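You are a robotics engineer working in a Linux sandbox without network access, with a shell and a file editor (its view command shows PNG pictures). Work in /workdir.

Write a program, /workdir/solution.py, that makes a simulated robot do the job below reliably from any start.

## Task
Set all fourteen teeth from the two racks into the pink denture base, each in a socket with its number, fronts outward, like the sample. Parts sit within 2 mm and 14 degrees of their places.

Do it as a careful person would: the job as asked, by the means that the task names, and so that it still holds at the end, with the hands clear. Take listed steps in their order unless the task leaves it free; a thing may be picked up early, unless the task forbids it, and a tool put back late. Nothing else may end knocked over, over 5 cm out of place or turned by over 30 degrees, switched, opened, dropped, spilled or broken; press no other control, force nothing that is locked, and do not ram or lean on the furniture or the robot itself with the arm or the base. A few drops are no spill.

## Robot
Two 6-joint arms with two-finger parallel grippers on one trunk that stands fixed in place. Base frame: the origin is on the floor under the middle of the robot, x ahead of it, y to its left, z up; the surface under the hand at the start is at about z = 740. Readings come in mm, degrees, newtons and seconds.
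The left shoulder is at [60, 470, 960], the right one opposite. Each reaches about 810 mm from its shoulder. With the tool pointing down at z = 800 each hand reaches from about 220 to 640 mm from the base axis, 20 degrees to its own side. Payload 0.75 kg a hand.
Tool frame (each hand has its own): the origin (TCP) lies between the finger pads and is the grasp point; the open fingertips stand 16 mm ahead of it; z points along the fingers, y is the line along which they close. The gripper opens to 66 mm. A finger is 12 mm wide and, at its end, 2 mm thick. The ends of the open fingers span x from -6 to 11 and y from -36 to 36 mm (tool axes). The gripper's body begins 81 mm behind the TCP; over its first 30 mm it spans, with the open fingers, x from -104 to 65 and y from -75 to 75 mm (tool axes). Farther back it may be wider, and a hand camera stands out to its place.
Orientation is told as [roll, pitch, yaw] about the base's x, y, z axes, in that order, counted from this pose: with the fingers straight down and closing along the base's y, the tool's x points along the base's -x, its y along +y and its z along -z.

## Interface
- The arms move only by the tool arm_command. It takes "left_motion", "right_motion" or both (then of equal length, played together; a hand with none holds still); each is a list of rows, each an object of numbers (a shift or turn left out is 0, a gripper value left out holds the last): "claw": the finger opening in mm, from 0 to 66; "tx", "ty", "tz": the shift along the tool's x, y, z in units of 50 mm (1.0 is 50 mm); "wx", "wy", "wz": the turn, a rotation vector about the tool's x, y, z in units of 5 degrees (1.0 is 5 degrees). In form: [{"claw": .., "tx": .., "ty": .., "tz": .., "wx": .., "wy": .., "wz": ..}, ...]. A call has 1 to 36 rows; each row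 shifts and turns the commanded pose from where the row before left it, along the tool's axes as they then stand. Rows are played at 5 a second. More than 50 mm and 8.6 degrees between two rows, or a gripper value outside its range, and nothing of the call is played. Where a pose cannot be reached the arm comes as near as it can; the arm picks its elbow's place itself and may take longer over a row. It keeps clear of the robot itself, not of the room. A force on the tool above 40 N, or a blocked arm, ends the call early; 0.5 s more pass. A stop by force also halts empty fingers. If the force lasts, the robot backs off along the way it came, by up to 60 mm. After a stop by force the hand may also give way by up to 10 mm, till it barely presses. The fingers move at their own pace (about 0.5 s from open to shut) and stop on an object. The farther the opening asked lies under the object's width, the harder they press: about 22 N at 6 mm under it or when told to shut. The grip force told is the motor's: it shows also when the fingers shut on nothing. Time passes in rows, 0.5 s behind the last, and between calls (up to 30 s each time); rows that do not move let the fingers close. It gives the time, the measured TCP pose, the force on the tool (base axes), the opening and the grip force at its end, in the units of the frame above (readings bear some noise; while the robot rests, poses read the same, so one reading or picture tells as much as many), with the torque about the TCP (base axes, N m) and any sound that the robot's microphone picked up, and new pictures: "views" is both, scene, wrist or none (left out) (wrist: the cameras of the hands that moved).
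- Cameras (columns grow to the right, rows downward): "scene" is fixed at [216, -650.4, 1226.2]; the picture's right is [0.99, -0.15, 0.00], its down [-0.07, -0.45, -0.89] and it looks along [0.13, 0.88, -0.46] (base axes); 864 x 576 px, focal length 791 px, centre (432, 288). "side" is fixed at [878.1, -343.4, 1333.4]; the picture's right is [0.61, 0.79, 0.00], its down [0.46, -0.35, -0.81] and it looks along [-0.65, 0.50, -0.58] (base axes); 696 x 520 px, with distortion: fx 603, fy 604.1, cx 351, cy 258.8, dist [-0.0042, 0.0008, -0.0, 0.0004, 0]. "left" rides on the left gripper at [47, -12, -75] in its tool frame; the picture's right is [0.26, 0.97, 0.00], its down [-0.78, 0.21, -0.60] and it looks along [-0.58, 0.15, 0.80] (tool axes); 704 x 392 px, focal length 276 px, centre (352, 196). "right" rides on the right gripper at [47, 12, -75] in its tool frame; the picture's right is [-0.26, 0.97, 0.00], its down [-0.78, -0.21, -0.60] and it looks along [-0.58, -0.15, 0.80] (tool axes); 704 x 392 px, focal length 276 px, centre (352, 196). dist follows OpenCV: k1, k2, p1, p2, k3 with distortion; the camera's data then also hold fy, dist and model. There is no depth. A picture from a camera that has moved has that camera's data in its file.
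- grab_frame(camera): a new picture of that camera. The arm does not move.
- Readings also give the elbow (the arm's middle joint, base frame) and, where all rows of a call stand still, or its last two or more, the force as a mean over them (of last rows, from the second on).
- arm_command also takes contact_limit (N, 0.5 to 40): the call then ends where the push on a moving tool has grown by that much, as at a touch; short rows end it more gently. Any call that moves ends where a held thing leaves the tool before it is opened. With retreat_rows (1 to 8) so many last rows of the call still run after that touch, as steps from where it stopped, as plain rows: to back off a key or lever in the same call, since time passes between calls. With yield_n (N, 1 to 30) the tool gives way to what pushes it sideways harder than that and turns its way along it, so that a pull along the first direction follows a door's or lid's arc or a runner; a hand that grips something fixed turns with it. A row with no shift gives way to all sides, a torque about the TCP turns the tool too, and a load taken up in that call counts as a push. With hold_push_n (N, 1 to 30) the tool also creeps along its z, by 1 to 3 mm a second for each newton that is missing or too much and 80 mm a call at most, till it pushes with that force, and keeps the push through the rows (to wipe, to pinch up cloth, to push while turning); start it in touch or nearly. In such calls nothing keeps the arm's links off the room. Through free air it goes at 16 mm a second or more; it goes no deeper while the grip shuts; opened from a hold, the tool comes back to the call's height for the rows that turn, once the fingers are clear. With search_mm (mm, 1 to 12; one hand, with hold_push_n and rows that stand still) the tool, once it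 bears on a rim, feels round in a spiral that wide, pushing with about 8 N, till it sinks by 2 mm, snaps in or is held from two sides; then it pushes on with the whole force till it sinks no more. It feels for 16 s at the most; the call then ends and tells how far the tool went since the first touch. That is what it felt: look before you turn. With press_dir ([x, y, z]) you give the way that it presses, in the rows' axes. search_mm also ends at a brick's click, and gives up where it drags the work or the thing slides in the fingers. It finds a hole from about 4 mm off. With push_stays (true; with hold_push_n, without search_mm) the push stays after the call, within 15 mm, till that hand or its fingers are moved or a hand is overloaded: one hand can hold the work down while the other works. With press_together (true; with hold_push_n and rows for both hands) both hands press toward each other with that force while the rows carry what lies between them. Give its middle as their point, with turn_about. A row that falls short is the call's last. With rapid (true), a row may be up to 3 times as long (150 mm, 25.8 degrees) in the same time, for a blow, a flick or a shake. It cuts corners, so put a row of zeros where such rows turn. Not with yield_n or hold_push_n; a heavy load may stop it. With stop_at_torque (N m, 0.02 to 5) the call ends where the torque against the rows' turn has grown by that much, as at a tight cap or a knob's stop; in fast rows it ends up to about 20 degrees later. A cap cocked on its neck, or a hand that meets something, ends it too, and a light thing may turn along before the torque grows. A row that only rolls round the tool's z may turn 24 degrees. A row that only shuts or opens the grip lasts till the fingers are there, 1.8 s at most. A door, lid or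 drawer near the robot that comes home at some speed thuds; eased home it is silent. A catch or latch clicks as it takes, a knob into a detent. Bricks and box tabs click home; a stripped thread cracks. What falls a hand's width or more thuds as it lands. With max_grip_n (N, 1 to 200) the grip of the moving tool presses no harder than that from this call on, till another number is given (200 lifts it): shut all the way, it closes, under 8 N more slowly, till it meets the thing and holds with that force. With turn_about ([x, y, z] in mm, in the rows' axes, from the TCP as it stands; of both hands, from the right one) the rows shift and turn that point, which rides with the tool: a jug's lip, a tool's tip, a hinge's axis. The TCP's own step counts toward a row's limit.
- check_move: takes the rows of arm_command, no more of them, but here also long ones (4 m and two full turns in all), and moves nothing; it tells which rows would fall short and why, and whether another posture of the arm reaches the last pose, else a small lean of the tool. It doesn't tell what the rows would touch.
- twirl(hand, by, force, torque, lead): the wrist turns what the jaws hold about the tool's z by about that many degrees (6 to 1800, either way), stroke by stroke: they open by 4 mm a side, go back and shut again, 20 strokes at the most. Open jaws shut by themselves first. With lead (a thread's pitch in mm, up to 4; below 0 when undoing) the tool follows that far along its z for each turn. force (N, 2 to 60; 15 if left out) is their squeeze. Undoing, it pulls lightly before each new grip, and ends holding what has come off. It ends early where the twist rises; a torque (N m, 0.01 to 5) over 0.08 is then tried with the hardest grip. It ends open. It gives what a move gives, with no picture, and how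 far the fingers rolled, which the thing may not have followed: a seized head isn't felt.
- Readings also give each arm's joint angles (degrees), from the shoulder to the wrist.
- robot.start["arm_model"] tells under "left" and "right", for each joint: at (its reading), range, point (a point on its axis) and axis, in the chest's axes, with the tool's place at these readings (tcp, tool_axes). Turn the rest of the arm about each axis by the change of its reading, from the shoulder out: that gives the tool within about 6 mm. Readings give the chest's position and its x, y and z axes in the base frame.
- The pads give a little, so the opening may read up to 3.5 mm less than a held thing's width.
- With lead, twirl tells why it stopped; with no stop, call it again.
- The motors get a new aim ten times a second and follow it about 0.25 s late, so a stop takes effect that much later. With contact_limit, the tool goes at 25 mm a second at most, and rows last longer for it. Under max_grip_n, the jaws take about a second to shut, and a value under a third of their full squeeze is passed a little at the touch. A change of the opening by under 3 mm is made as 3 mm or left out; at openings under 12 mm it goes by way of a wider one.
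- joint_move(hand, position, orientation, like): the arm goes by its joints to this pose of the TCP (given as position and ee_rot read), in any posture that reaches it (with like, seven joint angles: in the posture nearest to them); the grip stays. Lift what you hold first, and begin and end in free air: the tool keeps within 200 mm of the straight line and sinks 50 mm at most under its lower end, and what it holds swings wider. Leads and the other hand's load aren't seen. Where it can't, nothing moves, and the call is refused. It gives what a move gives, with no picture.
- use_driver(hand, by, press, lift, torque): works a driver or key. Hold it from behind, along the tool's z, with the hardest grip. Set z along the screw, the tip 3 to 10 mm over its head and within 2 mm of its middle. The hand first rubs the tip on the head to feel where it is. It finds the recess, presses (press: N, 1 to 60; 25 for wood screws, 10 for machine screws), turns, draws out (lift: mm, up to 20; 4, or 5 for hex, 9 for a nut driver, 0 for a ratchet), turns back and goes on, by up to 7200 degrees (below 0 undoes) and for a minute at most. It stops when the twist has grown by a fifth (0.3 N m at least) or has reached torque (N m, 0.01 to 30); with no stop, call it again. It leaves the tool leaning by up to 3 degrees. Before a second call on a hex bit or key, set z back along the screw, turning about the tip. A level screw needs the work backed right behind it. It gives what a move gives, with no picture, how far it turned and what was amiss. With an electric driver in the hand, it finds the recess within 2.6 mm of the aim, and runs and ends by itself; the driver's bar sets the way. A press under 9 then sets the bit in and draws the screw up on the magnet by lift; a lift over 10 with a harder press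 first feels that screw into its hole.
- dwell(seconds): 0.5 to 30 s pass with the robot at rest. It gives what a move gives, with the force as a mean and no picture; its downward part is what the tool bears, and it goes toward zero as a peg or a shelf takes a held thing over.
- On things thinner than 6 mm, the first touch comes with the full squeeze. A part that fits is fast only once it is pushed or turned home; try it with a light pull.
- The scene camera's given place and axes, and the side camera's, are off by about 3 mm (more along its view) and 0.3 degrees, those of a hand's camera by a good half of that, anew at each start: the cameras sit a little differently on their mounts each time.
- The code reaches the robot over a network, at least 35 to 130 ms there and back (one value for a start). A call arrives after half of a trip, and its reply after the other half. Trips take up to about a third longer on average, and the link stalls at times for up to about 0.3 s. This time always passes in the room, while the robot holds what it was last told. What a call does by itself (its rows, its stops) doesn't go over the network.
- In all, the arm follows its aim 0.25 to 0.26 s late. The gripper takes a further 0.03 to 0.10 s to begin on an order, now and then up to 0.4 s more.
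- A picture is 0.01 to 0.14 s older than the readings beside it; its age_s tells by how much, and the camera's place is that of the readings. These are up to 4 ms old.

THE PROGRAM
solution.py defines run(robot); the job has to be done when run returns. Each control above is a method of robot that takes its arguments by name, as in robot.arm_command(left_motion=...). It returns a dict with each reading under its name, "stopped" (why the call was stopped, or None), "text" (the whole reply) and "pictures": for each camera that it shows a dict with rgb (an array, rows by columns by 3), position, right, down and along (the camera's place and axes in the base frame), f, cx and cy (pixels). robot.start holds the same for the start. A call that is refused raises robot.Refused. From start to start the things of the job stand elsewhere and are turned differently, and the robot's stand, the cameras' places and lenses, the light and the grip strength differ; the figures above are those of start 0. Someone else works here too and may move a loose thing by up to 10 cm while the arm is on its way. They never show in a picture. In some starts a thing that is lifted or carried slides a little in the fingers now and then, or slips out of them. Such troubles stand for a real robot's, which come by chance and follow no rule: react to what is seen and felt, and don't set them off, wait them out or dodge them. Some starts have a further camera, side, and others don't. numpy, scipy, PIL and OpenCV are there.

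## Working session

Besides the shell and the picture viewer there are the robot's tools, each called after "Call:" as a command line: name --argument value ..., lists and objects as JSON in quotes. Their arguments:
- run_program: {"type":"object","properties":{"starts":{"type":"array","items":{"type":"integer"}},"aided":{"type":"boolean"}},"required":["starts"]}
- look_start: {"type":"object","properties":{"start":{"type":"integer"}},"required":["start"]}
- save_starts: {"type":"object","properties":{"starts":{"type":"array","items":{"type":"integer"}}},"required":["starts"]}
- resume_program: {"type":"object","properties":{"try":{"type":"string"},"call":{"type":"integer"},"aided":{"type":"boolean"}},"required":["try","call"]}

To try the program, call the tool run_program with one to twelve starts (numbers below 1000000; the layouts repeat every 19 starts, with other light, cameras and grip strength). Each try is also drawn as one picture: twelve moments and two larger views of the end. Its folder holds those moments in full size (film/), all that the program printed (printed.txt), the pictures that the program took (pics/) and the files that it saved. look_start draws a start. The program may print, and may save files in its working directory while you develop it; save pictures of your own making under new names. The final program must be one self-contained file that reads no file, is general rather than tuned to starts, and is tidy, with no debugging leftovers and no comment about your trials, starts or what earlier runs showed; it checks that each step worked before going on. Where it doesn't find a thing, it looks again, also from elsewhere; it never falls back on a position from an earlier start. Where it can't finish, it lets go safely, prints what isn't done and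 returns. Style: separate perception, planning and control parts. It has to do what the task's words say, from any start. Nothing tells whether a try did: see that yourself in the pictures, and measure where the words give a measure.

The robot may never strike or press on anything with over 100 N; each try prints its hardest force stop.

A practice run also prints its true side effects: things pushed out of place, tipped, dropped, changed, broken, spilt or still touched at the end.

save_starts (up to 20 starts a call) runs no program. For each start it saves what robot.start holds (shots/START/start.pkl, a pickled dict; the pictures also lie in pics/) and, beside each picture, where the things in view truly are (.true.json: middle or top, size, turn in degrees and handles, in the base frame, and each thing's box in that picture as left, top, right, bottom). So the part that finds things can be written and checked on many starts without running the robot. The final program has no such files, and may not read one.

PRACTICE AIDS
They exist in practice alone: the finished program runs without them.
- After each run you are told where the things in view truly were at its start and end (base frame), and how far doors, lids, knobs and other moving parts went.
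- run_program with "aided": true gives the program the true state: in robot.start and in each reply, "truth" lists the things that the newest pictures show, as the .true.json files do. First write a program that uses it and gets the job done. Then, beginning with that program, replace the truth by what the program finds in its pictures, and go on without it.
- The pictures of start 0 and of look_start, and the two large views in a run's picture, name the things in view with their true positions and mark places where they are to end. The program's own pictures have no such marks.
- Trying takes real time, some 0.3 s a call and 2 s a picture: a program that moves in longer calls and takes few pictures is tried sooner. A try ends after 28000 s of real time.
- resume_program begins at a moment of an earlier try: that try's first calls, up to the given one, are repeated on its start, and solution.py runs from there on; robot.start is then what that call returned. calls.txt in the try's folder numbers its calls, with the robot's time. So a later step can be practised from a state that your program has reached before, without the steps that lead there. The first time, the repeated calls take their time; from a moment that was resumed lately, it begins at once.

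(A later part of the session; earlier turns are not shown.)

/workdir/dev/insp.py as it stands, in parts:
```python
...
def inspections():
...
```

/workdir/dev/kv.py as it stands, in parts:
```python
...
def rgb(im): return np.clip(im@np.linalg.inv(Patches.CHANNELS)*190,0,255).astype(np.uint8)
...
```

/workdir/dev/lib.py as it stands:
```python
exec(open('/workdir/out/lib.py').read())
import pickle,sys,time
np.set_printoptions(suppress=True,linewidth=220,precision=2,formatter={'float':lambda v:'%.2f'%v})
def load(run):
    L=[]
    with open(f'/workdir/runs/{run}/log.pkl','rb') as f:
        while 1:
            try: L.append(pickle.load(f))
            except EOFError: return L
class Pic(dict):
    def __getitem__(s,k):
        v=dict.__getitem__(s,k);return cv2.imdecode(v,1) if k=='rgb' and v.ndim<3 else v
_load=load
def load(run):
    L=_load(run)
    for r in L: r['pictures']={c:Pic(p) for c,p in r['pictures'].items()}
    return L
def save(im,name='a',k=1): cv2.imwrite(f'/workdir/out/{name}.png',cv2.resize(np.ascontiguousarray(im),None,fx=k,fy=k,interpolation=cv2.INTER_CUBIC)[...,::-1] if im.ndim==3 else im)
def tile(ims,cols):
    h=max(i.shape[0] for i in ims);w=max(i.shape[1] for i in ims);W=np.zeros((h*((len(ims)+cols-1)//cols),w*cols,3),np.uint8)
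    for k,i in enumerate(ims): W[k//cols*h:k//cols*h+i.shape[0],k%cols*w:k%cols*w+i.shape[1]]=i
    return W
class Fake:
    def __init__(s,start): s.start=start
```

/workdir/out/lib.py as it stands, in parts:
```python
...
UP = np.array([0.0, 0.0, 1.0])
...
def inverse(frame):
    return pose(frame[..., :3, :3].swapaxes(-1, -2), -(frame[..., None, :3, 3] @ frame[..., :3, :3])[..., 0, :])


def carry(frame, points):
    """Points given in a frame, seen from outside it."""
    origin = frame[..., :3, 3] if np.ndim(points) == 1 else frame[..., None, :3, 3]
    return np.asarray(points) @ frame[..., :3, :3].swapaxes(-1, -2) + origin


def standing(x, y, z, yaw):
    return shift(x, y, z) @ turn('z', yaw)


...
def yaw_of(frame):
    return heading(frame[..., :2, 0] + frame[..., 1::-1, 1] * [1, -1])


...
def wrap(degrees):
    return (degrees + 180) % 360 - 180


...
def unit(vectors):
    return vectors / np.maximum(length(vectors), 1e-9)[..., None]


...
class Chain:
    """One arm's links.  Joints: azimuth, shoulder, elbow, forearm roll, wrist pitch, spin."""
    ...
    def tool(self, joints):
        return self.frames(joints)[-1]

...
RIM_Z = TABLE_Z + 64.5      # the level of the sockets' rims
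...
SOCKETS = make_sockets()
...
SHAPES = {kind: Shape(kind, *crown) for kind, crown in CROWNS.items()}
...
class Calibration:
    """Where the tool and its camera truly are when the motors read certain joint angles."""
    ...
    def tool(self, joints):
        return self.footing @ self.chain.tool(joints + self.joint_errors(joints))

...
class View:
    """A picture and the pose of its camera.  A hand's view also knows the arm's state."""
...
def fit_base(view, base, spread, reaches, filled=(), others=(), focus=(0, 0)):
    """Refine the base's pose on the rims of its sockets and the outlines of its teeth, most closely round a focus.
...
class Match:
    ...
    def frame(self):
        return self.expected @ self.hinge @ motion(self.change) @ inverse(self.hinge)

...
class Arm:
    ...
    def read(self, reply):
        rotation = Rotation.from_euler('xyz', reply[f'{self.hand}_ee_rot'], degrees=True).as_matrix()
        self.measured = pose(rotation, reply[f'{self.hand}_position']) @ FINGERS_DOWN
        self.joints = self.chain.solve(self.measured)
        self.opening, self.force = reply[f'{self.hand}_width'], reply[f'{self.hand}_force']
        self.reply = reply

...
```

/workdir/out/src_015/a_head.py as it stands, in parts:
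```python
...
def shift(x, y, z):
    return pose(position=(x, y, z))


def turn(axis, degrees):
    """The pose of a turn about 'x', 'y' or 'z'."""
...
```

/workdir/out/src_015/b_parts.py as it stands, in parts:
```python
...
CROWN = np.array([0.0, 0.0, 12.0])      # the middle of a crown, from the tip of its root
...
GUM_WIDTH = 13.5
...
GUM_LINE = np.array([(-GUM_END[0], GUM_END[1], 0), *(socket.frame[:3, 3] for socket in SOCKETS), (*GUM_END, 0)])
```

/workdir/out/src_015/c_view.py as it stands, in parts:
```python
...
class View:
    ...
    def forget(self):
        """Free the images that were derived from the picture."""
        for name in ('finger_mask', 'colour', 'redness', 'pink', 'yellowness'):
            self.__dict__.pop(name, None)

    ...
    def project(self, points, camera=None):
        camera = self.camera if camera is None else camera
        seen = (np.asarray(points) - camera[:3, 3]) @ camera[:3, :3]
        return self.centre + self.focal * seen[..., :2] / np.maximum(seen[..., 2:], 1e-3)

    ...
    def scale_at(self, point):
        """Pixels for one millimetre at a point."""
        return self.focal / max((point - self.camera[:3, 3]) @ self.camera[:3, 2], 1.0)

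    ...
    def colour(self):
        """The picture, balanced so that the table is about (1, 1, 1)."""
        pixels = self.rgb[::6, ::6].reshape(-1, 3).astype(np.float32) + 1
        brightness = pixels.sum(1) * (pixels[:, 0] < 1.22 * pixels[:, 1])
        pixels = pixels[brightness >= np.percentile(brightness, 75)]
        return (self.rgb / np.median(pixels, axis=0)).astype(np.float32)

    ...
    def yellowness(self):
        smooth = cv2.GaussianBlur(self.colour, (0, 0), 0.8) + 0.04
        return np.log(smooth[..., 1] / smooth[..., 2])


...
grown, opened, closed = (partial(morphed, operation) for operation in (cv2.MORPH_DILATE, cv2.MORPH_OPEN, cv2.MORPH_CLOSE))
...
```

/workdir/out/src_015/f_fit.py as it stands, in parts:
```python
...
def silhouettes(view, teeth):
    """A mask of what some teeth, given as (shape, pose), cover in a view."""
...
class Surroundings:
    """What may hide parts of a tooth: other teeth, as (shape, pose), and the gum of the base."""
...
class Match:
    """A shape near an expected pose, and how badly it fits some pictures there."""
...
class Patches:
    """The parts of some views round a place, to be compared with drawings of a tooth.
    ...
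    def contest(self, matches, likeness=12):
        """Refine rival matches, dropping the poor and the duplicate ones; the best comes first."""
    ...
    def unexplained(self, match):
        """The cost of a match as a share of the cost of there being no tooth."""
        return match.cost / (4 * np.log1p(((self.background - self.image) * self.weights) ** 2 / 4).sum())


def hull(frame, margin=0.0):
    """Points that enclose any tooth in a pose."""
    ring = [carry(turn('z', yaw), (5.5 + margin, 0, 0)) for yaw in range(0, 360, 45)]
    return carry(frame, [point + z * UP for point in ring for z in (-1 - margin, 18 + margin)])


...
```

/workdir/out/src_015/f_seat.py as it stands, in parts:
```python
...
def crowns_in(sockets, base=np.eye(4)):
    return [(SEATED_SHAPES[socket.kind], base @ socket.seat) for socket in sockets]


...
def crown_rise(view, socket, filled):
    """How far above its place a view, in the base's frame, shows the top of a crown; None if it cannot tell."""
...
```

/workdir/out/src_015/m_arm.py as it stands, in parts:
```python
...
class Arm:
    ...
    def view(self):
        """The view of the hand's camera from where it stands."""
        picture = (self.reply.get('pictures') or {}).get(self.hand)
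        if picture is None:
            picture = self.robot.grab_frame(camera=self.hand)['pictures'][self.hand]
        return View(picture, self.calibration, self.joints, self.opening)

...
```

```bash
cd /workdir; export OMP_NUM_THREADS=1; cat > dev/m7.py <<'E'
exec(open('/workdir/dev/kv.py').read())
S={s.name:s for s in SOCKETS};H=pickle.load(open('/workdir/out/hov.pkl','rb'));R=[]
def view_of(h):
    ch=Chain.__new__(Chain);ch.__dict__=h['chain'];d=h['view'];c=Calibration(ch,d['cal'][1]);c.values=d['cal'][0];return View(Pic(h['pic']),c,d['joints'],d['opening'])
for h in H:
    v=view_of(h);s=S[h['socket']];sh=SHAPES[s.kind];f=[S[n] for n in h['filled']];tooth=v.tool@h['held'];c=carry(tooth,(0,0,sh.height/2));b0=h['base'];oth=[(sh,inverse(b0)@tooth)]
    ray=unit(carry(b0,s.frame[:3,3])-v.camera[:3,3]);ang=np.degrees(np.arccos(-ray[2]));u=unit(ray*[1,1,0]);w=np.cross(UP,u)
    bs=[b0]+[fit_base(v,b0,sp,(2,1.5,1.5),f,oth,s.frame[:3,3])[0] for sp in ((3,3,3,.01,.01,1),(3,3,3,.4,.4,1),(3,3,1,.01,.01,1))]
    row=[]
    for b in bs:
        true_s=carry(standing(*h['tb']['centre'][:2],RIM_Z,h['tb']['yaw']+YO) if 0 else standing(*h['tb']['centre'][:2],RIM_Z,yaw_of(b0)+wrap(4*(h['tb']['yaw']-yaw_of(b0)))/4),s.frame[:3,3])
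        e=(true_s-np.array(h['tt']['centre']))-(carry(b,s.frame[:3,3])-c);row.append([e@u,e@w,e[2],*(e@b[:3,:3])[:2]])
    R.append(dict(run=h['run'],n=h['n'],ang=ang,e=np.array(row),nf=len(f),sunk=h['sunk'],kind=s.kind,dyaw=wrap(h['tb']['yaw']-yaw_of(b0)),dz=[carry(b,s.frame[:3,3])[2]-RIM_Z for b in bs]))
pickle.dump(R,open('/workdir/out/hovR.pkl','wb'))
E
time python3 dev/m7.py; cat > dev/m8.py <<'E'
exec(open('/workdir/dev/lib.py').read())
R=pickle.load(open('/workdir/out/hovR.pkl','rb'));E=np.array([r['e'] for r in R]);A=np.array([r['ang'] for r in R]);N=np.array([r['nf'] for r in R])
print('dyaw',np.percentile([r['dyaw'] for r in R],[5,50,95]),'mean in base frame',np.median(E[:,0,3:],0))
sd=lambda x:1.48*np.median(np.abs(x-np.median(x,0)),0)
for lo,hi in((0,30),(30,40),(40,48),(48,90)):
  for a,b in((0,6),(7,13)):
    m=(A>=lo)&(A<hi)&(N>=a)&(N<=b);print('angle',lo,hi,'filled',a,b,m.sum())
    if m.sum():
      for j in range(E.shape[1]): print('   ',j,'median',np.median(E[m,j,:3],0),'std',E[m,j,:3].std(0))
for r in R:
    if len(r['sunk'])>1: print(r['run'],r['n'],r['kind'][:5],'ang %.0f'%r['ang'],r['nf'],r['e'][0,:3],r['e'][1,:3],np.array(r['dz']),[s[2] for s in r['sunk']])
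E
python3 dev/m8.py
```

```text
dyaw [-0.48 0.27 1.19] mean in base frame [0.04 -0.24]
angle 0 30 filled 0 6 30
    0 median [0.22 -0.23 0.04] std [1.12 0.84 0.79]
    1 median [0.22 -0.23 0.04] std [1.12 0.84 0.79]
    2 median [0.22 -0.23 0.04] std [1.12 0.84 0.79]
    3 median [0.22 -0.23 0.04] std [1.12 0.84 0.79]
angle 0 30 filled 7 13 46
    0 median [0.16 0.09 0.42] std [0.58 0.46 0.69]
    1 median [0.16 0.09 0.42] std [0.58 0.46 0.69]
    2 median [0.16 0.09 0.42] std [0.58 0.46 0.69]
    3 median [0.16 0.09 0.42] std [0.58 0.46 0.69]
angle 30 40 filled 0 6 40
    0 median [0.06 -0.07 0.27] std [0.60 0.39 0.66]
    1 median [0.06 -0.07 0.27] std [0.60 0.39 0.66]
    2 median [0.06 -0.07 0.27] std [0.60 0.39 0.66]
    3 median [0.06 -0.07 0.27] std [0.60 0.39 0.66]
angle 30 40 filled 7 13 40
    0 median [0.02 0.12 0.30] std [0.92 0.49 0.85]
    1 median [0.02 0.12 0.30] std [0.92 0.49 0.85]
    2 median [0.02 0.12 0.30] std [0.92 0.49 0.85]
    3 median [0.02 0.12 0.30] std [0.92 0.49 0.85]
angle 40 48 filled 0 6 21
    0 median [0.50 0.13 0.08] std [0.72 0.57 0.67]
    1 median [0.50 0.13 0.08] std [0.72 0.57 0.67]
    2 median [0.50 0.13 0.08] std [0.72 0.57 0.67]
    3 median [0.50 0.13 0.08] std [0.72 0.57 0.67]
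angle 40 48 filled 7 13 10
    0 median [0.77 -0.20 -0.03] std [0.83 0.81 0.82]
    1 median [0.77 -0.20 -0.03] std [0.83 0.81 0.82]
    2 median [0.77 -0.20 -0.03] std [0.83 0.81 0.82]
    3 median [0.77 -0.20 -0.03] std [0.83 0.81 0.82]
angle 48 90 filled 0 6 39
    0 median [0.65 0.11 0.22] std [0.81 0.44 0.53]
    1 median [0.65 0.11 0.22] std [0.81 0.44 0.53]
    2 median [0.65 0.11 0.22] std [0.81 0.44 0.53]
    3 median [0.65 0.11 0.22] std [0.81 0.44 0.53]
angle 48 90 filled 7 13 8
    0 median [-0.26 0.24 0.04] std [1.13 0.33 0.60]
    1 median [-0.26 0.24 0.04] std [1.13 0.33 0.60]
    2 median [-0.26 0.24 0.04] std [1.13 0.33 0.60]
    3 median [-0.26 0.24 0.04] std [1.13 0.33 0.60]
013_start12 250 canin ang 54 2 [-0.02 0.26 0.90] [-0.02 0.26 0.90] [-0.36 -0.36 -0.36 -0.36] [-3.1, -3.2, -3.3]
013_start2 394 premo ang 30 10 [0.63 0.44 -1.03] [0.63 0.44 -1.03] [0.87 0.87 0.87 0.87] [-2.8, -2.9, -2.9, -3.3]
013_start2 549 molar ang 30 12 [1.10 0.64 -1.75] [1.10 0.64 -1.75] [1.18 1.18 1.18 1.18] [-2.7, -2.7, -2.7, -3.0]
013_start4 120 molar ang 23 0 [0.44 -0.10 -0.99] [0.44 -0.10 -0.99] [0.27 0.27 0.27 0.27] [-1.2, -1.9, -2.3, -1.9]
013_start4 162 molar ang 25 0 [-1.36 -0.25 -1.36] [-1.36 -0.25 -1.36] [0.24 0.24 0.24 0.24] [-1.4, -3.0]
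013_start4 200 molar ang 51 0 [0.44 -0.15 0.43] [0.44 -0.15 0.43] [-0.28 -0.28 -0.28 -0.28] [-1.9, -2.1, -0.0, -0.4]
013_start4 230 molar ang 51 0 [0.95 0.11 0.25] [0.95 0.11 0.25] [-0.09 -0.09 -0.09 -0.09] [-2.4, -2.4, -2.4, -0.5]
013_start4 268 molar ang 52 0 [0.95 -0.45 0.15] [0.95 -0.45 0.15] [-0.43 -0.43 -0.43 -0.43] [-0.3, -1.0, -2.9, -0.3]
013_start4 596 premo ang 35 6 [0.21 -0.16 0.28] [0.21 -0.16 0.28] [-0.29 -0.29 -0.29 -0.29] [-0.1, -6.7]
013_start7 148 premo ang 34 1 [1.30 -0.58 -0.63] [1.30 -0.58 -0.63] [0.31 0.31 0.31 0.31] [-0.8, -5.9]
014_start10 135 molar ang 49 1 [0.88 0.42 -0.65] [0.88 0.42 -0.65] [-0.00 -0.00 -0.00 -0.00] [-0.9, -6.2]
014_start11 310 molar ang 55 3 [1.30 0.65 -0.85] [1.30 0.65 -0.85] [0.00 0.00 0.00 0.00] [-1.3, -1.5, -1.7, -1.6]
014_start11 384 premo ang 38 4 [-0.04 -0.36 0.36] [-0.04 -0.36 0.36] [0.00 0.00 0.00 0.00] [-0.5, -4.0]
014_start11 437 molar ang 40 5 [0.34 -0.35 0.48] [0.34 -0.35 0.48] [0.00 0.00 0.00 0.00] [-2.7, -4.0]
014_start11 647 centr ang 60 10 [-0.53 0.16 1.39] [-0.53 0.16 1.39] [0.00 0.00 0.00 0.00] [-0.9, -3.3, -3.4, 0.3]
014_start11 675 centr ang 57 10 [-1.36 0.25 0.76] [-1.36 0.25 0.76] [0.00 0.00 0.00 0.00] [-3.1, 0.6, 0.2, -3.2]
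014_start17 202 molar ang 49 2 [0.79 -0.42 0.06] [0.79 -0.42 0.06] [0.00 0.00 0.00 0.00] [-0.9, -5.6]
014_start17 498 premo ang 44 7 [1.21 -0.11 -0.18] [1.21 -0.11 -0.18] [0.00 0.00 0.00 0.00] [-2.7, -4.8]
014_start17 727 centr ang 37 13 [2.76 0.13 0.52] [2.76 0.13 0.52] [-0.00 -0.00 -0.00 -0.00] [-0.2, -0.4, -3.9]
014_start9 97 molar ang 18 0 [5.32 3.60 2.64] [5.32 3.60 2.64] [0.00 0.00 0.00 0.00] [2.2, 1.7, 1.8, 1.9]
014_start9 197 premo ang 63 1 [-0.80 0.18 0.98] [-0.80 0.18 0.98] [0.01 0.01 0.01 0.01] [-0.4, -0.7, -0.5, -5.4]
014_start9 516 premo ang 15 8 [-0.56 -0.61 1.08] [-0.56 -0.61 1.08] [0.00 0.00 0.00 0.00] [0.3, -0.3, -0.7, -0.8]
015_start10 132 molar ang 33 1 [0.88 0.01 -1.25] [0.88 0.01 -1.25] [0.00 0.00 0.00 0.00] [-2.0, -2.2, -2.6, -2.8]
015_start10 188 molar ang 45 1 [0.84 -0.43 -1.07] [0.84 -0.43 -1.07] [0.00 0.00 0.00 0.00] [-1.8, -2.2, -2.1, -2.6]
015_start12 555 later ang 49 12 [-0.18 0.34 0.20] [-0.18 0.34 0.20] [0.00 0.00 0.00 0.00] [-0.6, -4.0]
015_start13 175 premo ang 44 1 [0.97 -0.58 -0.47] [0.97 -0.58 -0.47] [0.00 0.00 0.00 0.00] [-2.0, -5.2]
015_start13 231 premo ang 28 2 [-1.54 -0.67 1.75] [-1.54 -0.67 1.75] [-0.00 -0.00 -0.00 -0.00] [1.3, 0.9, 1.4, 1.0]
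015_start13 267 premo ang 32 2 [-1.04 0.04 2.51] [-1.04 0.04 2.51] [0.00 0.00 0.00 0.00] [1.4, 1.3, 1.2, 1.0]
015_start3 183 premo ang 59 1 [0.80 -1.08 -0.16] [0.80 -1.08 -0.16] [-0.01 -0.01 -0.01 -0.01] [-1.9, -1.7, -2.1, -3.7]
015_start3 604 canin ang 55 12 [-0.35 -0.14 -0.31] [-0.35 -0.14 -0.31] [0.00 0.00 0.00 0.00] [-1.0, -5.0]
015_start9 299 molar ang 53 4 [-1.07 0.40 1.51] [-1.07 0.40 1.51] [0.01 0.01 0.01 0.01] [0.3, -5.3]
real	0m38.666s
user	0m38.223s
sys	0m0.420s
```

```bash
cd /workdir; export OMP_NUM_THREADS=1; python3 - <<'E'
import pickle,cv2
H=pickle.load(open('out/hov.pkl','rb'))
for h in H: h['pic']['rgb']=cv2.imdecode(h['pic']['rgb'],0).ravel()
pickle.dump(H,open('out/hov.pkl','wb'))
E
sed -i "/cv2.imencode/d" dev/m6.py; python3 dev/m7.py; python3 dev/m8.py
```

```text
dyaw [-0.48 0.27 1.19] mean in base frame [0.04 -0.24]
angle 0 30 filled 0 6 30
    0 median [0.22 -0.23 0.04] std [1.12 0.84 0.79]
    1 median [0.33 -0.28 -0.13] std [1.20 0.83 0.88]
    2 median [0.33 -0.28 -0.05] std [1.20 0.83 0.89]
    3 median [0.28 -0.28 -0.01] std [1.10 0.84 0.83]
angle 0 30 filled 7 13 46
    0 median [0.16 0.09 0.42] std [0.58 0.46 0.69]
    1 median [0.36 0.09 -0.01] std [0.73 0.43 0.88]
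    2 median [0.38 0.09 -0.00] std [0.73 0.43 0.89]
    3 median [0.30 0.08 0.25] std [0.66 0.44 0.70]
angle 30 40 filled 0 6 40
    0 median [0.06 -0.07 0.27] std [0.60 0.39 0.66]
    1 median [0.17 -0.05 0.05] std [0.59 0.39 0.67]
    2 median [0.14 -0.05 0.02] std [0.60 0.39 0.68]
    3 median [0.07 -0.06 0.15] std [0.58 0.39 0.65]
angle 30 40 filled 7 13 40
    0 median [0.02 0.12 0.30] std [0.92 0.49 0.85]
    1 median [0.32 0.12 0.11] std [0.78 0.49 0.77]
    2 median [0.33 0.11 0.11] std [0.80 0.49 0.77]
    3 median [0.15 0.11 0.15] std [0.82 0.49 0.74]
angle 40 48 filled 0 6 21
    0 median [0.50 0.13 0.08] std [0.72 0.57 0.67]
    1 median [0.56 0.11 -0.05] std [0.92 0.57 0.58]
    2 median [0.55 0.14 -0.05] std [0.83 0.57 0.54]
    3 median [0.49 0.14 0.03] std [0.73 0.57 0.60]
angle 40 48 filled 7 13 10
    0 median [0.77 -0.20 -0.03] std [0.83 0.81 0.82]
    1 median [0.52 -0.24 -0.08] std [0.91 0.79 0.82]
    2 median [0.58 -0.22 -0.19] std [0.93 0.79 0.86]
    3 median [0.60 -0.28 -0.21] std [0.88 0.79 0.79]
angle 48 90 filled 0 6 39
    0 median [0.65 0.11 0.22] std [0.81 0.44 0.53]
    1 median [0.69 0.13 0.20] std [0.85 0.44 0.52]
    2 median [0.67 0.13 0.19] std [0.82 0.44 0.50]
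    3 median [0.69 0.12 0.19] std [0.78 0.44 0.47]
angle 48 90 filled 7 13 8
    0 median [-0.26 0.24 0.04] std [1.13 0.33 0.60]
    1 median [-0.08 0.20 -0.13] std [1.21 0.33 0.67]
    2 median [-0.06 0.20 -0.14] std [1.21 0.32 0.67]
    3 median [-0.14 0.20 -0.09] std [1.12 0.32 0.63]
013_start12 250 canin ang 54 2 [-0.02 0.26 0.90] [-0.14 0.20 0.97] [-0.36 -0.43 -0.44 -0.44] [-3.1, -3.2, -3.3]
013_start2 394 premo ang 30 10 [0.63 0.44 -1.03] [0.77 0.55 -1.51] [0.87 1.36 1.47 1.02] [-2.8, -2.9, -2.9, -3.3]
013_start2 549 molar ang 30 12 [1.10 0.64 -1.75] [1.19 0.68 -1.85] [1.18 1.27 1.35 1.22] [-2.7, -2.7, -2.7, -3.0]
013_start4 120 molar ang 23 0 [0.44 -0.10 -0.99] [0.43 -0.01 -0.26] [0.27 -0.46 -0.56 -0.00] [-1.2, -1.9, -2.3, -1.9]
013_start4 162 molar ang 25 0 [-1.36 -0.25 -1.36] [-0.59 -0.41 -1.33] [0.24 0.21 0.23 0.24] [-1.4, -3.0]
013_start4 200 molar ang 51 0 [0.44 -0.15 0.43] [0.45 -0.16 0.25] [-0.28 -0.10 -0.05 -0.10] [-1.9, -2.1, -0.0, -0.4]
013_start4 230 molar ang 51 0 [0.95 0.11 0.25] [0.97 0.13 0.14] [-0.09 0.02 0.11 -0.00] [-2.4, -2.4, -2.4, -0.5]
013_start4 268 molar ang 52 0 [0.95 -0.45 0.15] [0.94 -0.43 0.10] [-0.43 -0.39 -0.36 -0.39] [-0.3, -1.0, -2.9, -0.3]
013_start4 596 premo ang 35 6 [0.21 -0.16 0.28] [0.24 -0.14 0.28] [-0.29 -0.30 -0.36 -0.30] [-0.1, -6.7]
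013_start7 148 premo ang 34 1 [1.30 -0.58 -0.63] [1.82 -0.48 -1.40] [0.31 1.08 1.07 0.79] [-0.8, -5.9]
014_start10 135 molar ang 49 1 [0.88 0.42 -0.65] [0.91 0.41 -0.67] [-0.00 0.02 0.04 -0.02] [-0.9, -6.2]
014_start11 310 molar ang 55 3 [1.30 0.65 -0.85] [1.42 0.64 -0.93] [0.00 0.08 0.09 0.09] [-1.3, -1.5, -1.7, -1.6]
014_start11 384 premo ang 38 4 [-0.04 -0.36 0.36] [0.05 -0.32 0.22] [0.00 0.14 0.09 0.11] [-0.5, -4.0]
014_start11 437 molar ang 40 5 [0.34 -0.35 0.48] [0.43 -0.30 0.26] [0.00 0.22 0.23 0.24] [-2.7, -4.0]
014_start11 647 centr ang 60 10 [-0.53 0.16 1.39] [-0.59 0.16 1.43] [0.00 -0.03 -0.03 -0.03] [-0.9, -3.3, -3.4, 0.3]
014_start11 675 centr ang 57 10 [-1.36 0.25 0.76] [-1.02 0.25 0.54] [0.00 0.23 0.18 0.19] [-3.1, 0.6, 0.2, -3.2]
014_start17 202 molar ang 49 2 [0.79 -0.42 0.06] [1.36 -0.44 -0.45] [0.00 0.52 0.26 0.20] [-0.9, -5.6]
014_start17 498 premo ang 44 7 [1.21 -0.11 -0.18] [1.66 -0.09 -0.66] [0.00 0.49 0.51 0.46] [-2.7, -4.8]
014_start17 727 centr ang 37 13 [2.76 0.13 0.52] [2.48 0.12 0.96] [-0.00 -0.44 -0.31 -0.08] [-0.2, -0.4, -3.9]
014_start9 97 molar ang 18 0 [5.32 3.60 2.64] [5.72 3.47 1.18] [0.00 1.46 1.46 0.09] [2.2, 1.7, 1.8, 1.9]
014_start9 197 premo ang 63 1 [-0.80 0.18 0.98] [-0.59 0.18 0.88] [0.01 0.11 0.04 0.12] [-0.4, -0.7, -0.5, -5.4]
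014_start9 516 premo ang 15 8 [-0.56 -0.61 1.08] [-0.39 -0.62 0.15] [0.00 0.93 0.72 0.36] [0.3, -0.3, -0.7, -0.8]
015_start10 132 molar ang 33 1 [0.88 0.01 -1.25] [0.99 -0.00 -1.44] [0.00 0.19 0.22 0.16] [-2.0, -2.2, -2.6, -2.8]
015_start10 188 molar ang 45 1 [0.84 -0.43 -1.07] [0.80 -0.43 -1.04] [0.00 -0.03 -0.02 -0.03] [-1.8, -2.2, -2.1, -2.6]
015_start12 555 later ang 49 12 [-0.18 0.34 0.20] [-0.12 0.33 0.14] [0.00 0.07 0.11 0.05] [-0.6, -4.0]
015_start13 175 premo ang 44 1 [0.97 -0.58 -0.47] [0.78 -0.58 -0.25] [0.00 -0.22 -0.27 -0.22] [-2.0, -5.2]
015_start13 231 premo ang 28 2 [-1.54 -0.67 1.75] [-2.40 -0.79 3.45] [-0.00 -1.70 -1.73 -0.42] [1.3, 0.9, 1.4, 1.0]
015_start13 267 premo ang 32 2 [-1.04 0.04 2.51] [-1.18 0.04 2.71] [0.00 -0.20 -0.27 -0.05] [1.4, 1.3, 1.2, 1.0]
015_start3 183 premo ang 59 1 [0.80 -1.08 -0.16] [-0.42 -1.04 0.55] [-0.01 -0.72 -0.68 -0.63] [-1.9, -1.7, -2.1, -3.7]
015_start3 604 canin ang 55 12 [-0.35 -0.14 -0.31] [-0.42 -0.14 -0.28] [0.00 -0.03 -0.04 -0.00] [-1.0, -5.0]
015_start9 299 molar ang 53 4 [-1.07 0.40 1.51] [0.38 0.43 0.38] [0.01 1.14 1.06 0.87] [0.3, -5.3]
```

```bash
cd /workdir; export OMP_NUM_THREADS=1; cat dev/j7.py dev/k2.py; sed -n 1,195p src/f_fit.py; cat src/e_spot.py
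```

```text
exec(open('/workdir/dev/kv.py').read())
S={s.name:s for s in SOCKETS};out=[]
for run in sys.argv[1:]:
  L,K,ch=keeps(run)
  for k in K:
    if k['tag']=='inspect':
      f=[S[n] for n in k['filled']];V=[]
      for v,b in zip(k['v'],k['bases']):
          v=v();B=track_base(v,levelled(b),f)
          if B is None: print('lost',run,v.n);continue
          tb=[t for t in L[v.n]['truth'] if 'base' in t['name']]
          T=[(t['name'],carry(inverse(standing(*tb[0]['centre'][:2],RIM_Z,tb[0]['yaw'])),t['centre']),t['tilt']) for t in L[v.n]['truth'] if t['name'] in SHAPES] if tb else []
          V.append(dict(p=dict(L[v.n]['pictures']['left' if v.calibration.chain.shoulder[1]>0 else 'right']),cal=v.calibration,j=v.joints,o=v.opening,B=B,n=v.n,T=[t for t in T if length(t[1][:2])<56]))
      out.append((run,k['filled'],V))
for o in out:
    for d in o[2]: d['cal']=(d['cal'].chain.__dict__,d['cal'].nominal_mount,d['cal'].values)
pickle.dump(out,open('/workdir/out/insp.pkl','wb'))
exec(open('/workdir/dev/insp.py').read())
import random;random.seed(int(sys.argv[1]));t0=time.time()
I=[i for i in inspections() if len(i[2])>=5];random.shuffle(I)
for run,f,V,seated,astray in I:
    V=V[:5];votes={s:seat_votes(V,s,f) for s in f};print(run,V[0].n,len(V),len(f),'votes',sorted(votes.values())[:4],'share %.2f'%np.nanmin([crown_share(V,s,f) for s in f]),'strays',find_strays(V,f),'astray',astray)
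    for s in [min(f,key=votes.get),f[-1]]:
        t=time.time();m=unseated_tooth(V,s,f);out=[s.name,s in seated,votes[s],None if m is None else carry(m.frame,CROWN)-carry(s.seat,CROWN),'%.0fs'%(time.time()-t)]
        z=s.frame.copy()
        class Deep(Socket):
            seat=z@shift(0,0,-SOCKET_DEPTH-3.5)
        d=Deep(s.name,s.kind,s.frame,s.rim);g=[d if x is s else x for x in f];m=unseated_tooth(V,d,g)
        print('   ',*out,'| raised 3.5:',seat_votes(V,d,g),None if m is None else carry(m.frame,CROWN)-carry(d.seat,CROWN),flush=True)
    if time.time()-t0>200: break
# ======================================================================================
# Perception: fitting a tooth's shape to pictures
# ======================================================================================

HOPELESS = 0.66     # where a rough fit leaves more than this unexplained, there is no tooth


def blurred(images, sigma):
    """Blur a stack of images with any number of channels."""
    return cv2.GaussianBlur(images.reshape(-1, *images.shape[2:]), (0, 0), sigma).reshape(images.shape)


def widened(masks, radius):
    return np.array([grown(mask, radius) > 0 for mask in masks])


def fill_in(images, known):
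    """Spread the known pixels of a stack of images over the others."""
    weights = known[..., None].astype(np.float32)
    layers = np.concatenate([images * weights, weights], -1)
    spread = sum(share * np.array([cv2.GaussianBlur(layer, (0, 0), sigma) for layer in layers])
                 for sigma, share in ((1.0, 1.0), (2.0, 1e-2), (4.0, 1e-4), (12.0, 1e-6)))
    return np.where(known[..., None], images, spread[..., :-1] / (spread[..., -1:] + 1e-14))


def silhouettes(view, teeth):
    """A mask of what some teeth, given as (shape, pose), cover in a view."""
    mask = np.zeros(view.rgb.shape[:2], np.uint8)
    for shape, frame in teeth:
        outline = view.project(carry(frame, shape.surface[::2]))
        if np.abs(outline).max() < 3 * view.size[0]:
            cv2.fillConvexPoly(mask, cv2.convexHull(np.round(outline * 8).astype(np.int32)), 1, shift=3)
    return mask


@dataclass
class Surroundings:
    """What may hide parts of a tooth: other teeth, as (shape, pose), and the gum of the base."""
    teeth: tuple = ()
    base: np.ndarray = None

    def sunk(self, points, directions):
        """Whether the rays that end at some points have passed through the top of the gum."""
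        if self.base is None:
            return np.zeros(len(points), bool)
        points, directions = carry(inverse(self.base), points), directions @ self.base[:3, :3]
        crossings = points - directions * points[:, 2:] / np.minimum(directions[:, 2:], -0.05)
        return (points[:, 2] < 0) & (gap(crossings[:, None], GUM_LINE).min(1) < GUM_WIDTH / 2)


@dataclass(eq=False)
class Match:
    """A shape near an expected pose, and how badly it fits some pictures there."""
    shape: Shape
    expected: np.ndarray
    hinge: np.ndarray       # the axes, in the tooth's frame, along and about which it may be off
    spread: tuple           # by how much it may be off
    change: np.ndarray = field(default_factory=lambda: np.zeros(6))
    offsets: np.ndarray = None      # for each view, pixels by which it lies off its calibration
    cost: float = np.inf
    handicap: float = 1.0   # a factor on the cost, where this kind of tooth is not expected
    lead: float = np.inf    # how many times worse the best different match was

    @property
    def frame(self):
        return self.expected @ self.hinge @ motion(self.change) @ inverse(self.hinge)

    @property
    def middle(self):
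        return carry(self.frame, (0, 0, self.shape.height / 2))

    @property
    def score(self):
        return self.cost * self.handicap

    @property
    def lies(self):
        return tilt_of(self.frame) >= 45

    def resembles(self, other, degrees):
        change = inverse(self.frame) @ other.frame
        return other.shape is self.shape and length(self.middle - other.middle) < 4 and any(
            length(step_of(change @ turn('z', yaw))[3:]) < degrees for yaw in range(0, 360, self.shape.period))


class Patches:
    """The parts of some views round a place, to be compared with drawings of a tooth.

    A drawing is the background, filled in from around the tooth, with the shape laid over it,
    shaded by whatever light fits best.  Brightness, yellowness and redness are compared.
    """

    CHANNELS = np.array([[0.3, 0.5, 1], [0.6, 0.5, -1], [0.1, -1, 0]], np.float32)
    NOISE = np.array([0.045, 0.02, 0.04], np.float32)
    BLUR = (0.75, 1.1)      # of brightness and of colour, in pixels
    STIFFNESS = np.diag([0.1, 20, 20, 20] + [100] * 7).astype(np.float32)       # against uneven light
    DOUBT = 8.0             # the cost of being off by as much as expected

    def __init__(self, views, corners, surroundings=Surroundings(), slack=0.8):
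        """corners enclose the place; other teeth are disregarded; each view may be off by slack pixels."""
        self.views, self.surroundings, self.slack = views, surroundings, slack
        outlines = np.array([view.project(corners) for view in views])
        size = np.minimum(np.ptp(outlines, axis=1).max(0).astype(int) + 10, 150)
        starts = np.round((outlines.min(1) + outlines.max(1) - size) / 2).astype(int)
        self.pixels = starts[:, None, None] + np.indices(size).T
        self.area = size.prod()
        self.image = blurred(self.cut([view.colour for view in views]) @ self.CHANNELS, 0.5)
        hidden = self.cut([view.finger_mask | (grown(silhouettes(view, surroundings.teeth), 1) > 0) for view in views])
        self.usable = ~hidden & [np.all((own >= 0) & (own < view.size), -1) for view, own in zip(views, self.pixels)]
        smooth = blurred(self.image, 0.8)
        ratio = smooth[..., 1] / (smooth[..., 0] + 0.1)
        usual = np.median(ratio, axis=(1, 2), keepdims=True)
        marked = 0.45 * np.percentile(ratio - usual, 96, axis=(1, 2), keepdims=True)
        self.ivory = (ratio - usual > np.clip(marked, 0.04, 0.1)) & (smooth[..., 2] < 0.3 * smooth[..., 0])
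        self.palest = np.stack([np.minimum(usual.ravel(), 0.05) + 0.08, np.zeros(len(views))], -1)
        self.separate(self.ivory)

    def cut(self, images):
        cells = [np.clip(pixels, 0, view.size - 1) for view, pixels in zip(self.views, self.pixels)]
        return np.array([image[cell[..., 1], cell[..., 0]] for image, cell in zip(images, cells)])

    def cover(self, shape, frame, offsets=None):
        """The pixels that a shape covers."""
        return self.draw(shape, frame, self.cast(shape, frame, offsets))[..., 0] > 0.5

    def outline(self, matches):
        """What some matches cover, with the ivory that adjoins it."""
        covered = np.any([self.cover(match.shape, match.frame, match.offsets) for match in matches], axis=0)
        return covered | (self.ivory & widened(covered, 2))

    def separate(self, teeth):
        """Fill in the background behind a mask."""
        self.background = fill_in(self.image, self.usable & ~widened(teeth, 3))
        self.weights = (self.usable[..., None] / self.NOISE).astype(np.float32)

    def cast(self, shape, frame, offsets):
        """The rays that meet a shape: their pixels, directions, first and deepest points, and widths."""
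        pixels = self.pixels if offsets is None else self.pixels - offsets[:, None, None]
        directions = np.vstack([view.rays(own).reshape(-1, 3) for view, own in zip(self.views, pixels)])
        origins = np.repeat([view.camera[:3, 3] for view in self.views], self.area, axis=0)
        rays, first, deepest = shape.trace(carry(inverse(frame), origins), directions @ frame[:3, :3])
        seen = ~self.surroundings.sunk(origins[rays] + first[:, None] * directions[rays], directions[rays])
        rays, first, deepest = rays[seen], first[seen], deepest[seen]
        origins, directions = origins[rays], directions[rays]
        widths = np.array([1 / view.scale_at(frame[:3, 3]) for view in self.views])[rays // self.area]
        return rays, directions, origins + first[:, None] * directions, origins + deepest[:, None] * directions, widths

    def draw(self, shape, frame, cast):
        """Images of the terms that the shading is made of; the first is how much of a pixel is covered."""
        rays, directions, first, deepest, widths = cast
        back = inverse(frame)
        cover = np.clip(0.5 - shape.lookup(carry(back, deepest))[:, 0] / widths / 1.2, 0, 1)
        points, directions = carry(back, first), directions @ frame[:3, :3]
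        values = shape.lookup(points)
        facing = np.maximum(-(values[:, 1:4] * directions).sum(1), 0.35)
        points = points + directions * np.clip(values[:, 0] / facing, -0.6, 0.3)[:, None]
        values = shape.lookup(points)
        x, y, z = frame[:3, :3] @ unit(values[:, 1:4]).T
        shelter = np.maximum(values[:, 4] + 0.36 * values[:, 0] - 0.4, 0) * (points[:, 2] > 10)
        terms = np.zeros((self.usable.size, len(self.STIFFNESS)), np.float32)
        terms[rays] = (cover * np.array([np.ones_like(x), x, y, z, x * y, x * z, y * z, x * x - y * y, z * z - 0.3,
                                         4 * shelter, points[:, 2] / 10 - 1])).T
        return terms.reshape(*self.usable.shape, -1)

    def layers(self, terms, light):
        """The lit tooth and what it leaves of the background, each blurred as the three channels are."""
        both = np.stack([(terms @ light[:, None, :, None])[..., 0], terms[..., 0]], -1)
        sharp, soft = (blurred(both, sigma) for sigma in self.BLUR)
        tooth, cover = np.moveaxis(np.stack([sharp, soft, soft], -1), -2, 0)
        return tooth, (1 - cover) * self.background

    def illuminate(self, terms):
        """The light and tint that fit best, the misfit that is left, and each pixel's trust."""
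        count = len(self.views)
        basis = blurred(terms, self.BLUR[0])
        wanted = (self.image[..., 0] - (1 - basis[..., 0]) * self.background[..., 0]).reshape(count, -1, 1)
        basis, trust = basis.reshape(count, self.area, -1), np.ones_like(self.image)
        for _ in range(2):
            weights = trust * self.weights ** 2
            weighted = (basis * weights[..., 0].reshape(count, -1, 1)).swapaxes(1, 2)
            light = np.linalg.solve(weighted @ basis + self.STIFFNESS, weighted @ wanted)[..., 0]
            tooth, rest = self.layers(terms, light)
            tint = (weights * tooth * (self.image - rest)).sum((1, 2)) / ((weights * tooth ** 2).sum((1, 2)) + 1e-6)
            tint = np.c_[np.ones(count), np.clip(tint[:, 1:], self.palest, (0.6, 0.2))].astype(np.float32)[:, None, None]
            misfit = (tooth * tint + rest - self.image) * self.weights
            trust = 1 / (1 + misfit ** 2 / 4)
        return light, tint, misfit, trust, basis

    def slopes(self, match, free, cast, light, tint, trust, basis):
        """How the misfit changes with the free coordinates of a match, less what the light could explain."""
        def drawing(step):
            frame = replace(match, change=match.change + step).frame
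            tooth, rest = self.layers(self.draw(match.shape, frame, cast), light)
            return tooth * tint + rest

# ======================================================================================
# Perception: spotting teeth
# ======================================================================================

SPOT_Z = TABLE_Z + 10.2     # the middle of a standing tooth


def ivory_spots(view):
    """The pixels at the middles of small ivory things on the table."""
    level = np.clip(view.yellowness * 300 + 128, 0, 255).astype(np.uint8)
    excess = view.yellowness - (cv2.medianBlur(level, 61) - 128.0) / 300
    red, green, _ = np.moveaxis(cv2.GaussianBlur(view.colour, (0, 0), 0.8), -1, 0)
    ivory = (excess > 0.06) & (green > 0.17) & (red > 0.95 * green) & (red < 1.25 * green)
    near_pink = cv2.dilate(cv2.erode(view.pink.astype(np.uint8), np.ones((2, 2))), np.ones((19, 19))) > 0
    spots = []
    for centre, area in zip(*blobs(ivory, 8)):
        place = view.on_level(centre, SPOT_Z)
        distance = length(place - view.camera[:3, 3])
        solid = view.scale_at(place) ** 3 * distance / view.focal
        if (distance < view.focal * 1.4 and 18 < area / solid < 230 and view.shows(place, 8)
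                and not near_pink[int(centre[1]), int(centre[0])]):
            spots.append(centre)
    view.forget()
    return np.reshape(spots, (-1, 2))


def spots_near(sightings, place, within):
    """Of some (view, pixels), the views that show a spot within some millimetres of a place, each with the nearest."""
    distances = [length(pixels - view.project(place)) / view.scale_at(place) for view, pixels in sightings]
    return {view: pixels[own.argmin()] for (view, pixels), own in zip(sightings, distances)
            if own.min(initial=np.inf) < within}


def locate_spot(sightings, place):
    """Where the rays of some (view, pixels) meet in a spot near a place, and the views that show it; if two do."""
    for within in (14, 8, 5):
        spots = spots_near(sightings, place, within)
        if len(spots) < 2:
            return None, []
        rays = [view.rays(pixel) for view, pixel in spots.items()]
        across = [np.eye(3) - np.outer(ray, ray) for ray in rays]
        place = np.linalg.solve(sum(across) + 0.002 * np.eye(3),
                                sum(own @ view.camera[:3, 3] for own, view in zip(across, spots)) + 0.002 * place)
    return place, list(spots)


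def pair_spots(view, pixels, marks, reach):
    """Pair a view's spots with marks by the shift, within reach, that suits most of them: the marks' indices and pixels."""
    places = view.on_level(pixels, SPOT_Z)
    shifts = np.vstack([np.zeros(3), (marks - places[:, None])[gap(marks, places[:, None]) < reach]])
    distances = gap((places + shifts[:, None])[:, :, None], marks)
    best = distances[np.exp(-(distances.min(2) / 6) ** 2).sum(1).argmax()]
    paired = best.min(1) < 8
    paired &= paired.sum() >= 3
    return best.argmin(1)[paired], pixels[paired]


def chances_to_see(sightings, places):
    return sum(view.shows(places, 8) & (length(places - view.camera[:3, 3]) < view.focal * 1.2) for view, _ in sightings)


def gather_spots(sightings, radius):
    """Group the spots of several views by their places on the table.

    sightings is a list of (view, pixels).  Returns the groups' places, how many views saw each
    and how many could have, and the (view, group indices, pixels) of each view.
    """
    places = np.vstack([view.on_level(pixels, SPOT_Z) for view, pixels in sightings])
    owner, marks = np.repeat(range(len(sightings)), [len(pixels) for _, pixels in sightings]), []
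    group, close = np.full(len(places), -1), gap(places[:, None], places) < radius
    while (support := (close & (group < 0)).sum(1) * (group < 0)).any():
        members = close[support.argmax()] & (group < 0)
        group[members] = len(marks)
        marks.append(np.median(places[members], axis=0))
    marks = np.reshape(marks, (-1, 3))
    votes = np.array([len(set(owner[group == index])) for index in range(len(marks))])
    return marks, votes, chances_to_see(sightings, marks), [(view, group[owner == index], pixels)
                                                            for index, (view, pixels) in enumerate(sightings)]
```

```bash
cd /workdir; export OMP_NUM_THREADS=1; cat dev/insp.py; time python3 dev/j7.py $(cd runs; ls -d 014* 015*); cat > dev/m9.py <<'E'
exec(open('/workdir/dev/insp.py').read())
def halo(view,s,f):
    rounds=(GUM_LINE[:,None]+carry(turn('z',np.arange(0,360,45)),(GUM_WIDTH/2-1,0,-.5))).reshape(-1,3)
    w=np.zeros(view.rgb.shape[:2],np.uint8);cv2.fillConvexPoly(w,cv2.convexHull(view.project(np.vstack([rounds,rounds-5*UP])).astype(np.int32)),1)
    k=view.scale_at(carry(s.seat,CROWN));own=silhouettes(view,crowns_in([s]));ring=(grown(own,round(4*k))>grown(silhouettes(view,crowns_in(f)),round(1.0*k)))&(w>0)&~view.finger_mask
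    red,green,_=view.colour[ring].T+.04
    return ((view.yellowness[ring]-.2*np.log(red/green)>.035)&(green>.2)&(red<1.25*green)).sum()/k**2
def fit(V,s,f):
    P=Patches(V,hull(shift(0,0,4)@s.seat,2),Surroundings(crowns_in(o for o in f if o is not s),np.eye(4)),slack=1.5)
    m=P.contest([Match(SHAPES[s.kind],shift(0,0,.5)@s.seat,shift(*CROWN),(.5,.5,.6,3,3,3))],0)[0];return P.unexplained(m)
out=[];t0=time.time()
for run,f,V,seated,astray in inspections():
    if not f or not V: continue
    for s in f:
        if s is f[-1] or s not in seated: out.append(dict(run=run,n=V[0].n,s=s.name,ok=s in seated,last=s is f[-1],astray=len(astray),halo=[halo(v,s,f) for v in V],u=fit(V[:2],s,f),rise=[crown_rise(v,s,f) for v in V]))
    for v in V: v.forget()
pickle.dump(out,open('/workdir/out/cues.pkl','wb'));print(time.time()-t0)
E
python3 dev/m9.py; python3 - <<'E'
import pickle,numpy as np
np.set_printoptions(suppress=True,linewidth=200,precision=2)
C=pickle.load(open('/workdir/out/cues.pkl','rb'));G=[c for c in C if c['ok']]
print(len(G),'halo',np.percentile(sum((c['halo'] for c in G),[]),[50,75,90,95,99,100]),'u',np.percentile([c['u'] for c in G],[5,50,75,90,95,99,100]))
for c in C:
    if not c['ok'] or max(c['halo'])>6 or c['u']>.45: print(c['run'],c['n'],c['s'],c['ok'],c['last'],c['astray'],np.round(c['halo'],1),'u %.2f'%c['u'],c['rise'] and [None if r is None else float(r) for r in c['rise']])
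E
```

```text
exec(open('/workdir/dev/kv.py').read())
S={s.name:s for s in SOCKETS}
def inspections():
    for run,fl,V in pickle.load(open('/workdir/out/insp.pkl','rb')):
        out=[]
        for d in V:
            ch=Chain.__new__(Chain);ch.__dict__=d['cal'][0];c=Calibration(ch,d['cal'][1]);c.values=d['cal'][2];v=View(Pic(d['p']),c,d['j'],d['o']).from_frame(d['B']);v.n=d['n'];v.T=d['T'];out.append(v)
        if out:
            T=sum([v.T for v in out],[]);seated=[s for s in SOCKETS if any(gap(t[1],s.frame[:3,3])<2.2 and t[1][2]<RIM_Z*0+2.6 and t[2]<8 for t in T)]
            astray=[t for t in out[0].T if not any(gap(t[1],s.frame[:3,3])<2.2 and t[1][2]<2.6 and t[2]<8 for s in SOCKETS) and t[1][2]>-25]
            yield run,[S[n] for n in fl],out,seated,astray
68.08237814903259
160 halo [ 0.    0.    1.13  6.83 21.89 28.54] u [0.13 0.21 0.3  0.36 0.4  0.44 0.61]
014_start10 154 7 left True True 0 [27.5  0. ] u 0.27 [0.0, 0.25]
014_start11 146 6 right True True 0 [0.  9.9] u 0.22 [0.5, 0.75]
014_start11 362 7 left True True 0 [ 0.  21.3] u 0.31 [-0.25, 0.0]
014_start11 599 6 left True True 0 [ 0.   3.8 14.9  0.   0. ] u 0.16 [-0.25, 0.5, 1.5, 0.5, 1.5]
014_start11 991 1 right True True 0 [ 7.5 24.3  5.8 16.  11.5  9.8] u 0.16 [2.0, None, 0.75, None, None, None]
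014_start17 571 7 right True True 0 [22.9  5.9] u 0.22 [0.5, 0.75]
014_start17 610 6 right True True 0 [11.7  0.   0.   0.  14.7] u 0.27 [0.5, -1.0, 0.25, 0.5, 0.5]
014_start5 523 7 left True True 0 [ 0.  15.4  0.   0.   0. ] u 0.20 [5.25, 0.75, -0.25, 0.0, 0.5]
014_start5 559 7 right True True 0 [ 0.  19.7  0.   0. ] u 0.28 [0.5, 0.25, 1.5, 0.5]
014_start9 181 7 right True True 0 [17.2  0. ] u 0.32 [0.5, 1.0]
015_start10 245 7 right True True 0 [ 0.  12.5] u 0.31 [0.0, 0.25]
015_start10 447 7 left True True 0 [ 0.  28.5] u 0.24 [0.25, 0.25]
015_start12 474 7 left True True 0 [16.7  5.9  0.  21.9] u 0.21 [0.25, 3.5, 0.0, 0.25]
015_start12 509 6 left True True 0 [0. 0.] u 0.61 [-1.0, -0.25]
015_start13 157 6 right True True 0 [ 0.  20.3] u 0.26 [-0.25, 0.5]
015_start3 225 4 left False True 1 [14.9  0. ] u 0.23 [-1.0, -0.75]
015_start3 252 4 left False False 1 [17.9  0. ] u 0.43 [-0.25, -0.25]
015_start3 284 4 left False False 1 [ 0.  20.8  0.  15.8  0. ] u 0.35 [-0.5, -0.75, -0.75, -0.75, 0.5]
015_start3 325 4 left False False 1 [19.1  0.  17.4  0.   0.7] u 0.29 [-0.25, -0.25, -0.75, 0.0, None]
015_start3 379 4 left False False 1 [ 0.  18.6] u 0.23 [0.5, -0.75]
015_start3 403 4 left False False 1 [ 1.2 11.1] u 0.30 [None, -1.0]
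015_start3 428 4 left False False 1 [ 0.  18.7] u 0.25 [0.5, -0.75]
015_start3 483 4 left False False 1 [ 0. 17.] u 0.25 [-3.0, -0.75]
015_start3 507 4 left False False 1 [17.7  0. ] u 0.30 [-1.0, 0.25]
015_start3 536 4 left False False 1 [ 0.  18.9] u 0.26 [0.75, -0.5]
015_start3 566 4 left False False 1 [9. 0.] u 0.31 [-0.75, -0.75]
015_start3 627 4 left False False 1 [17.7  0.  18.4  0.   0. ] u 0.25 [-0.5, 0.25, -0.25, -2.5, -0.25]
015_start3 657 4 left False False 1 [10.3  1.2  0.2  0. ] u 0.31 [0.5, None, 2.75, 4.0]
015_start8 331 7 right True True 0 [21.9  7. ] u 0.19 [0.5, 0.75]
015_start9 154 7 right True True 0 [17.2  0. ] u 0.36 [0.5, 1.0]
015_start9 183 5 left True True 0 [0.  6.7] u 0.31 [0.75, 0.75]
real	1m16.955s
user	1m15.077s
sys	0m1.746s
```

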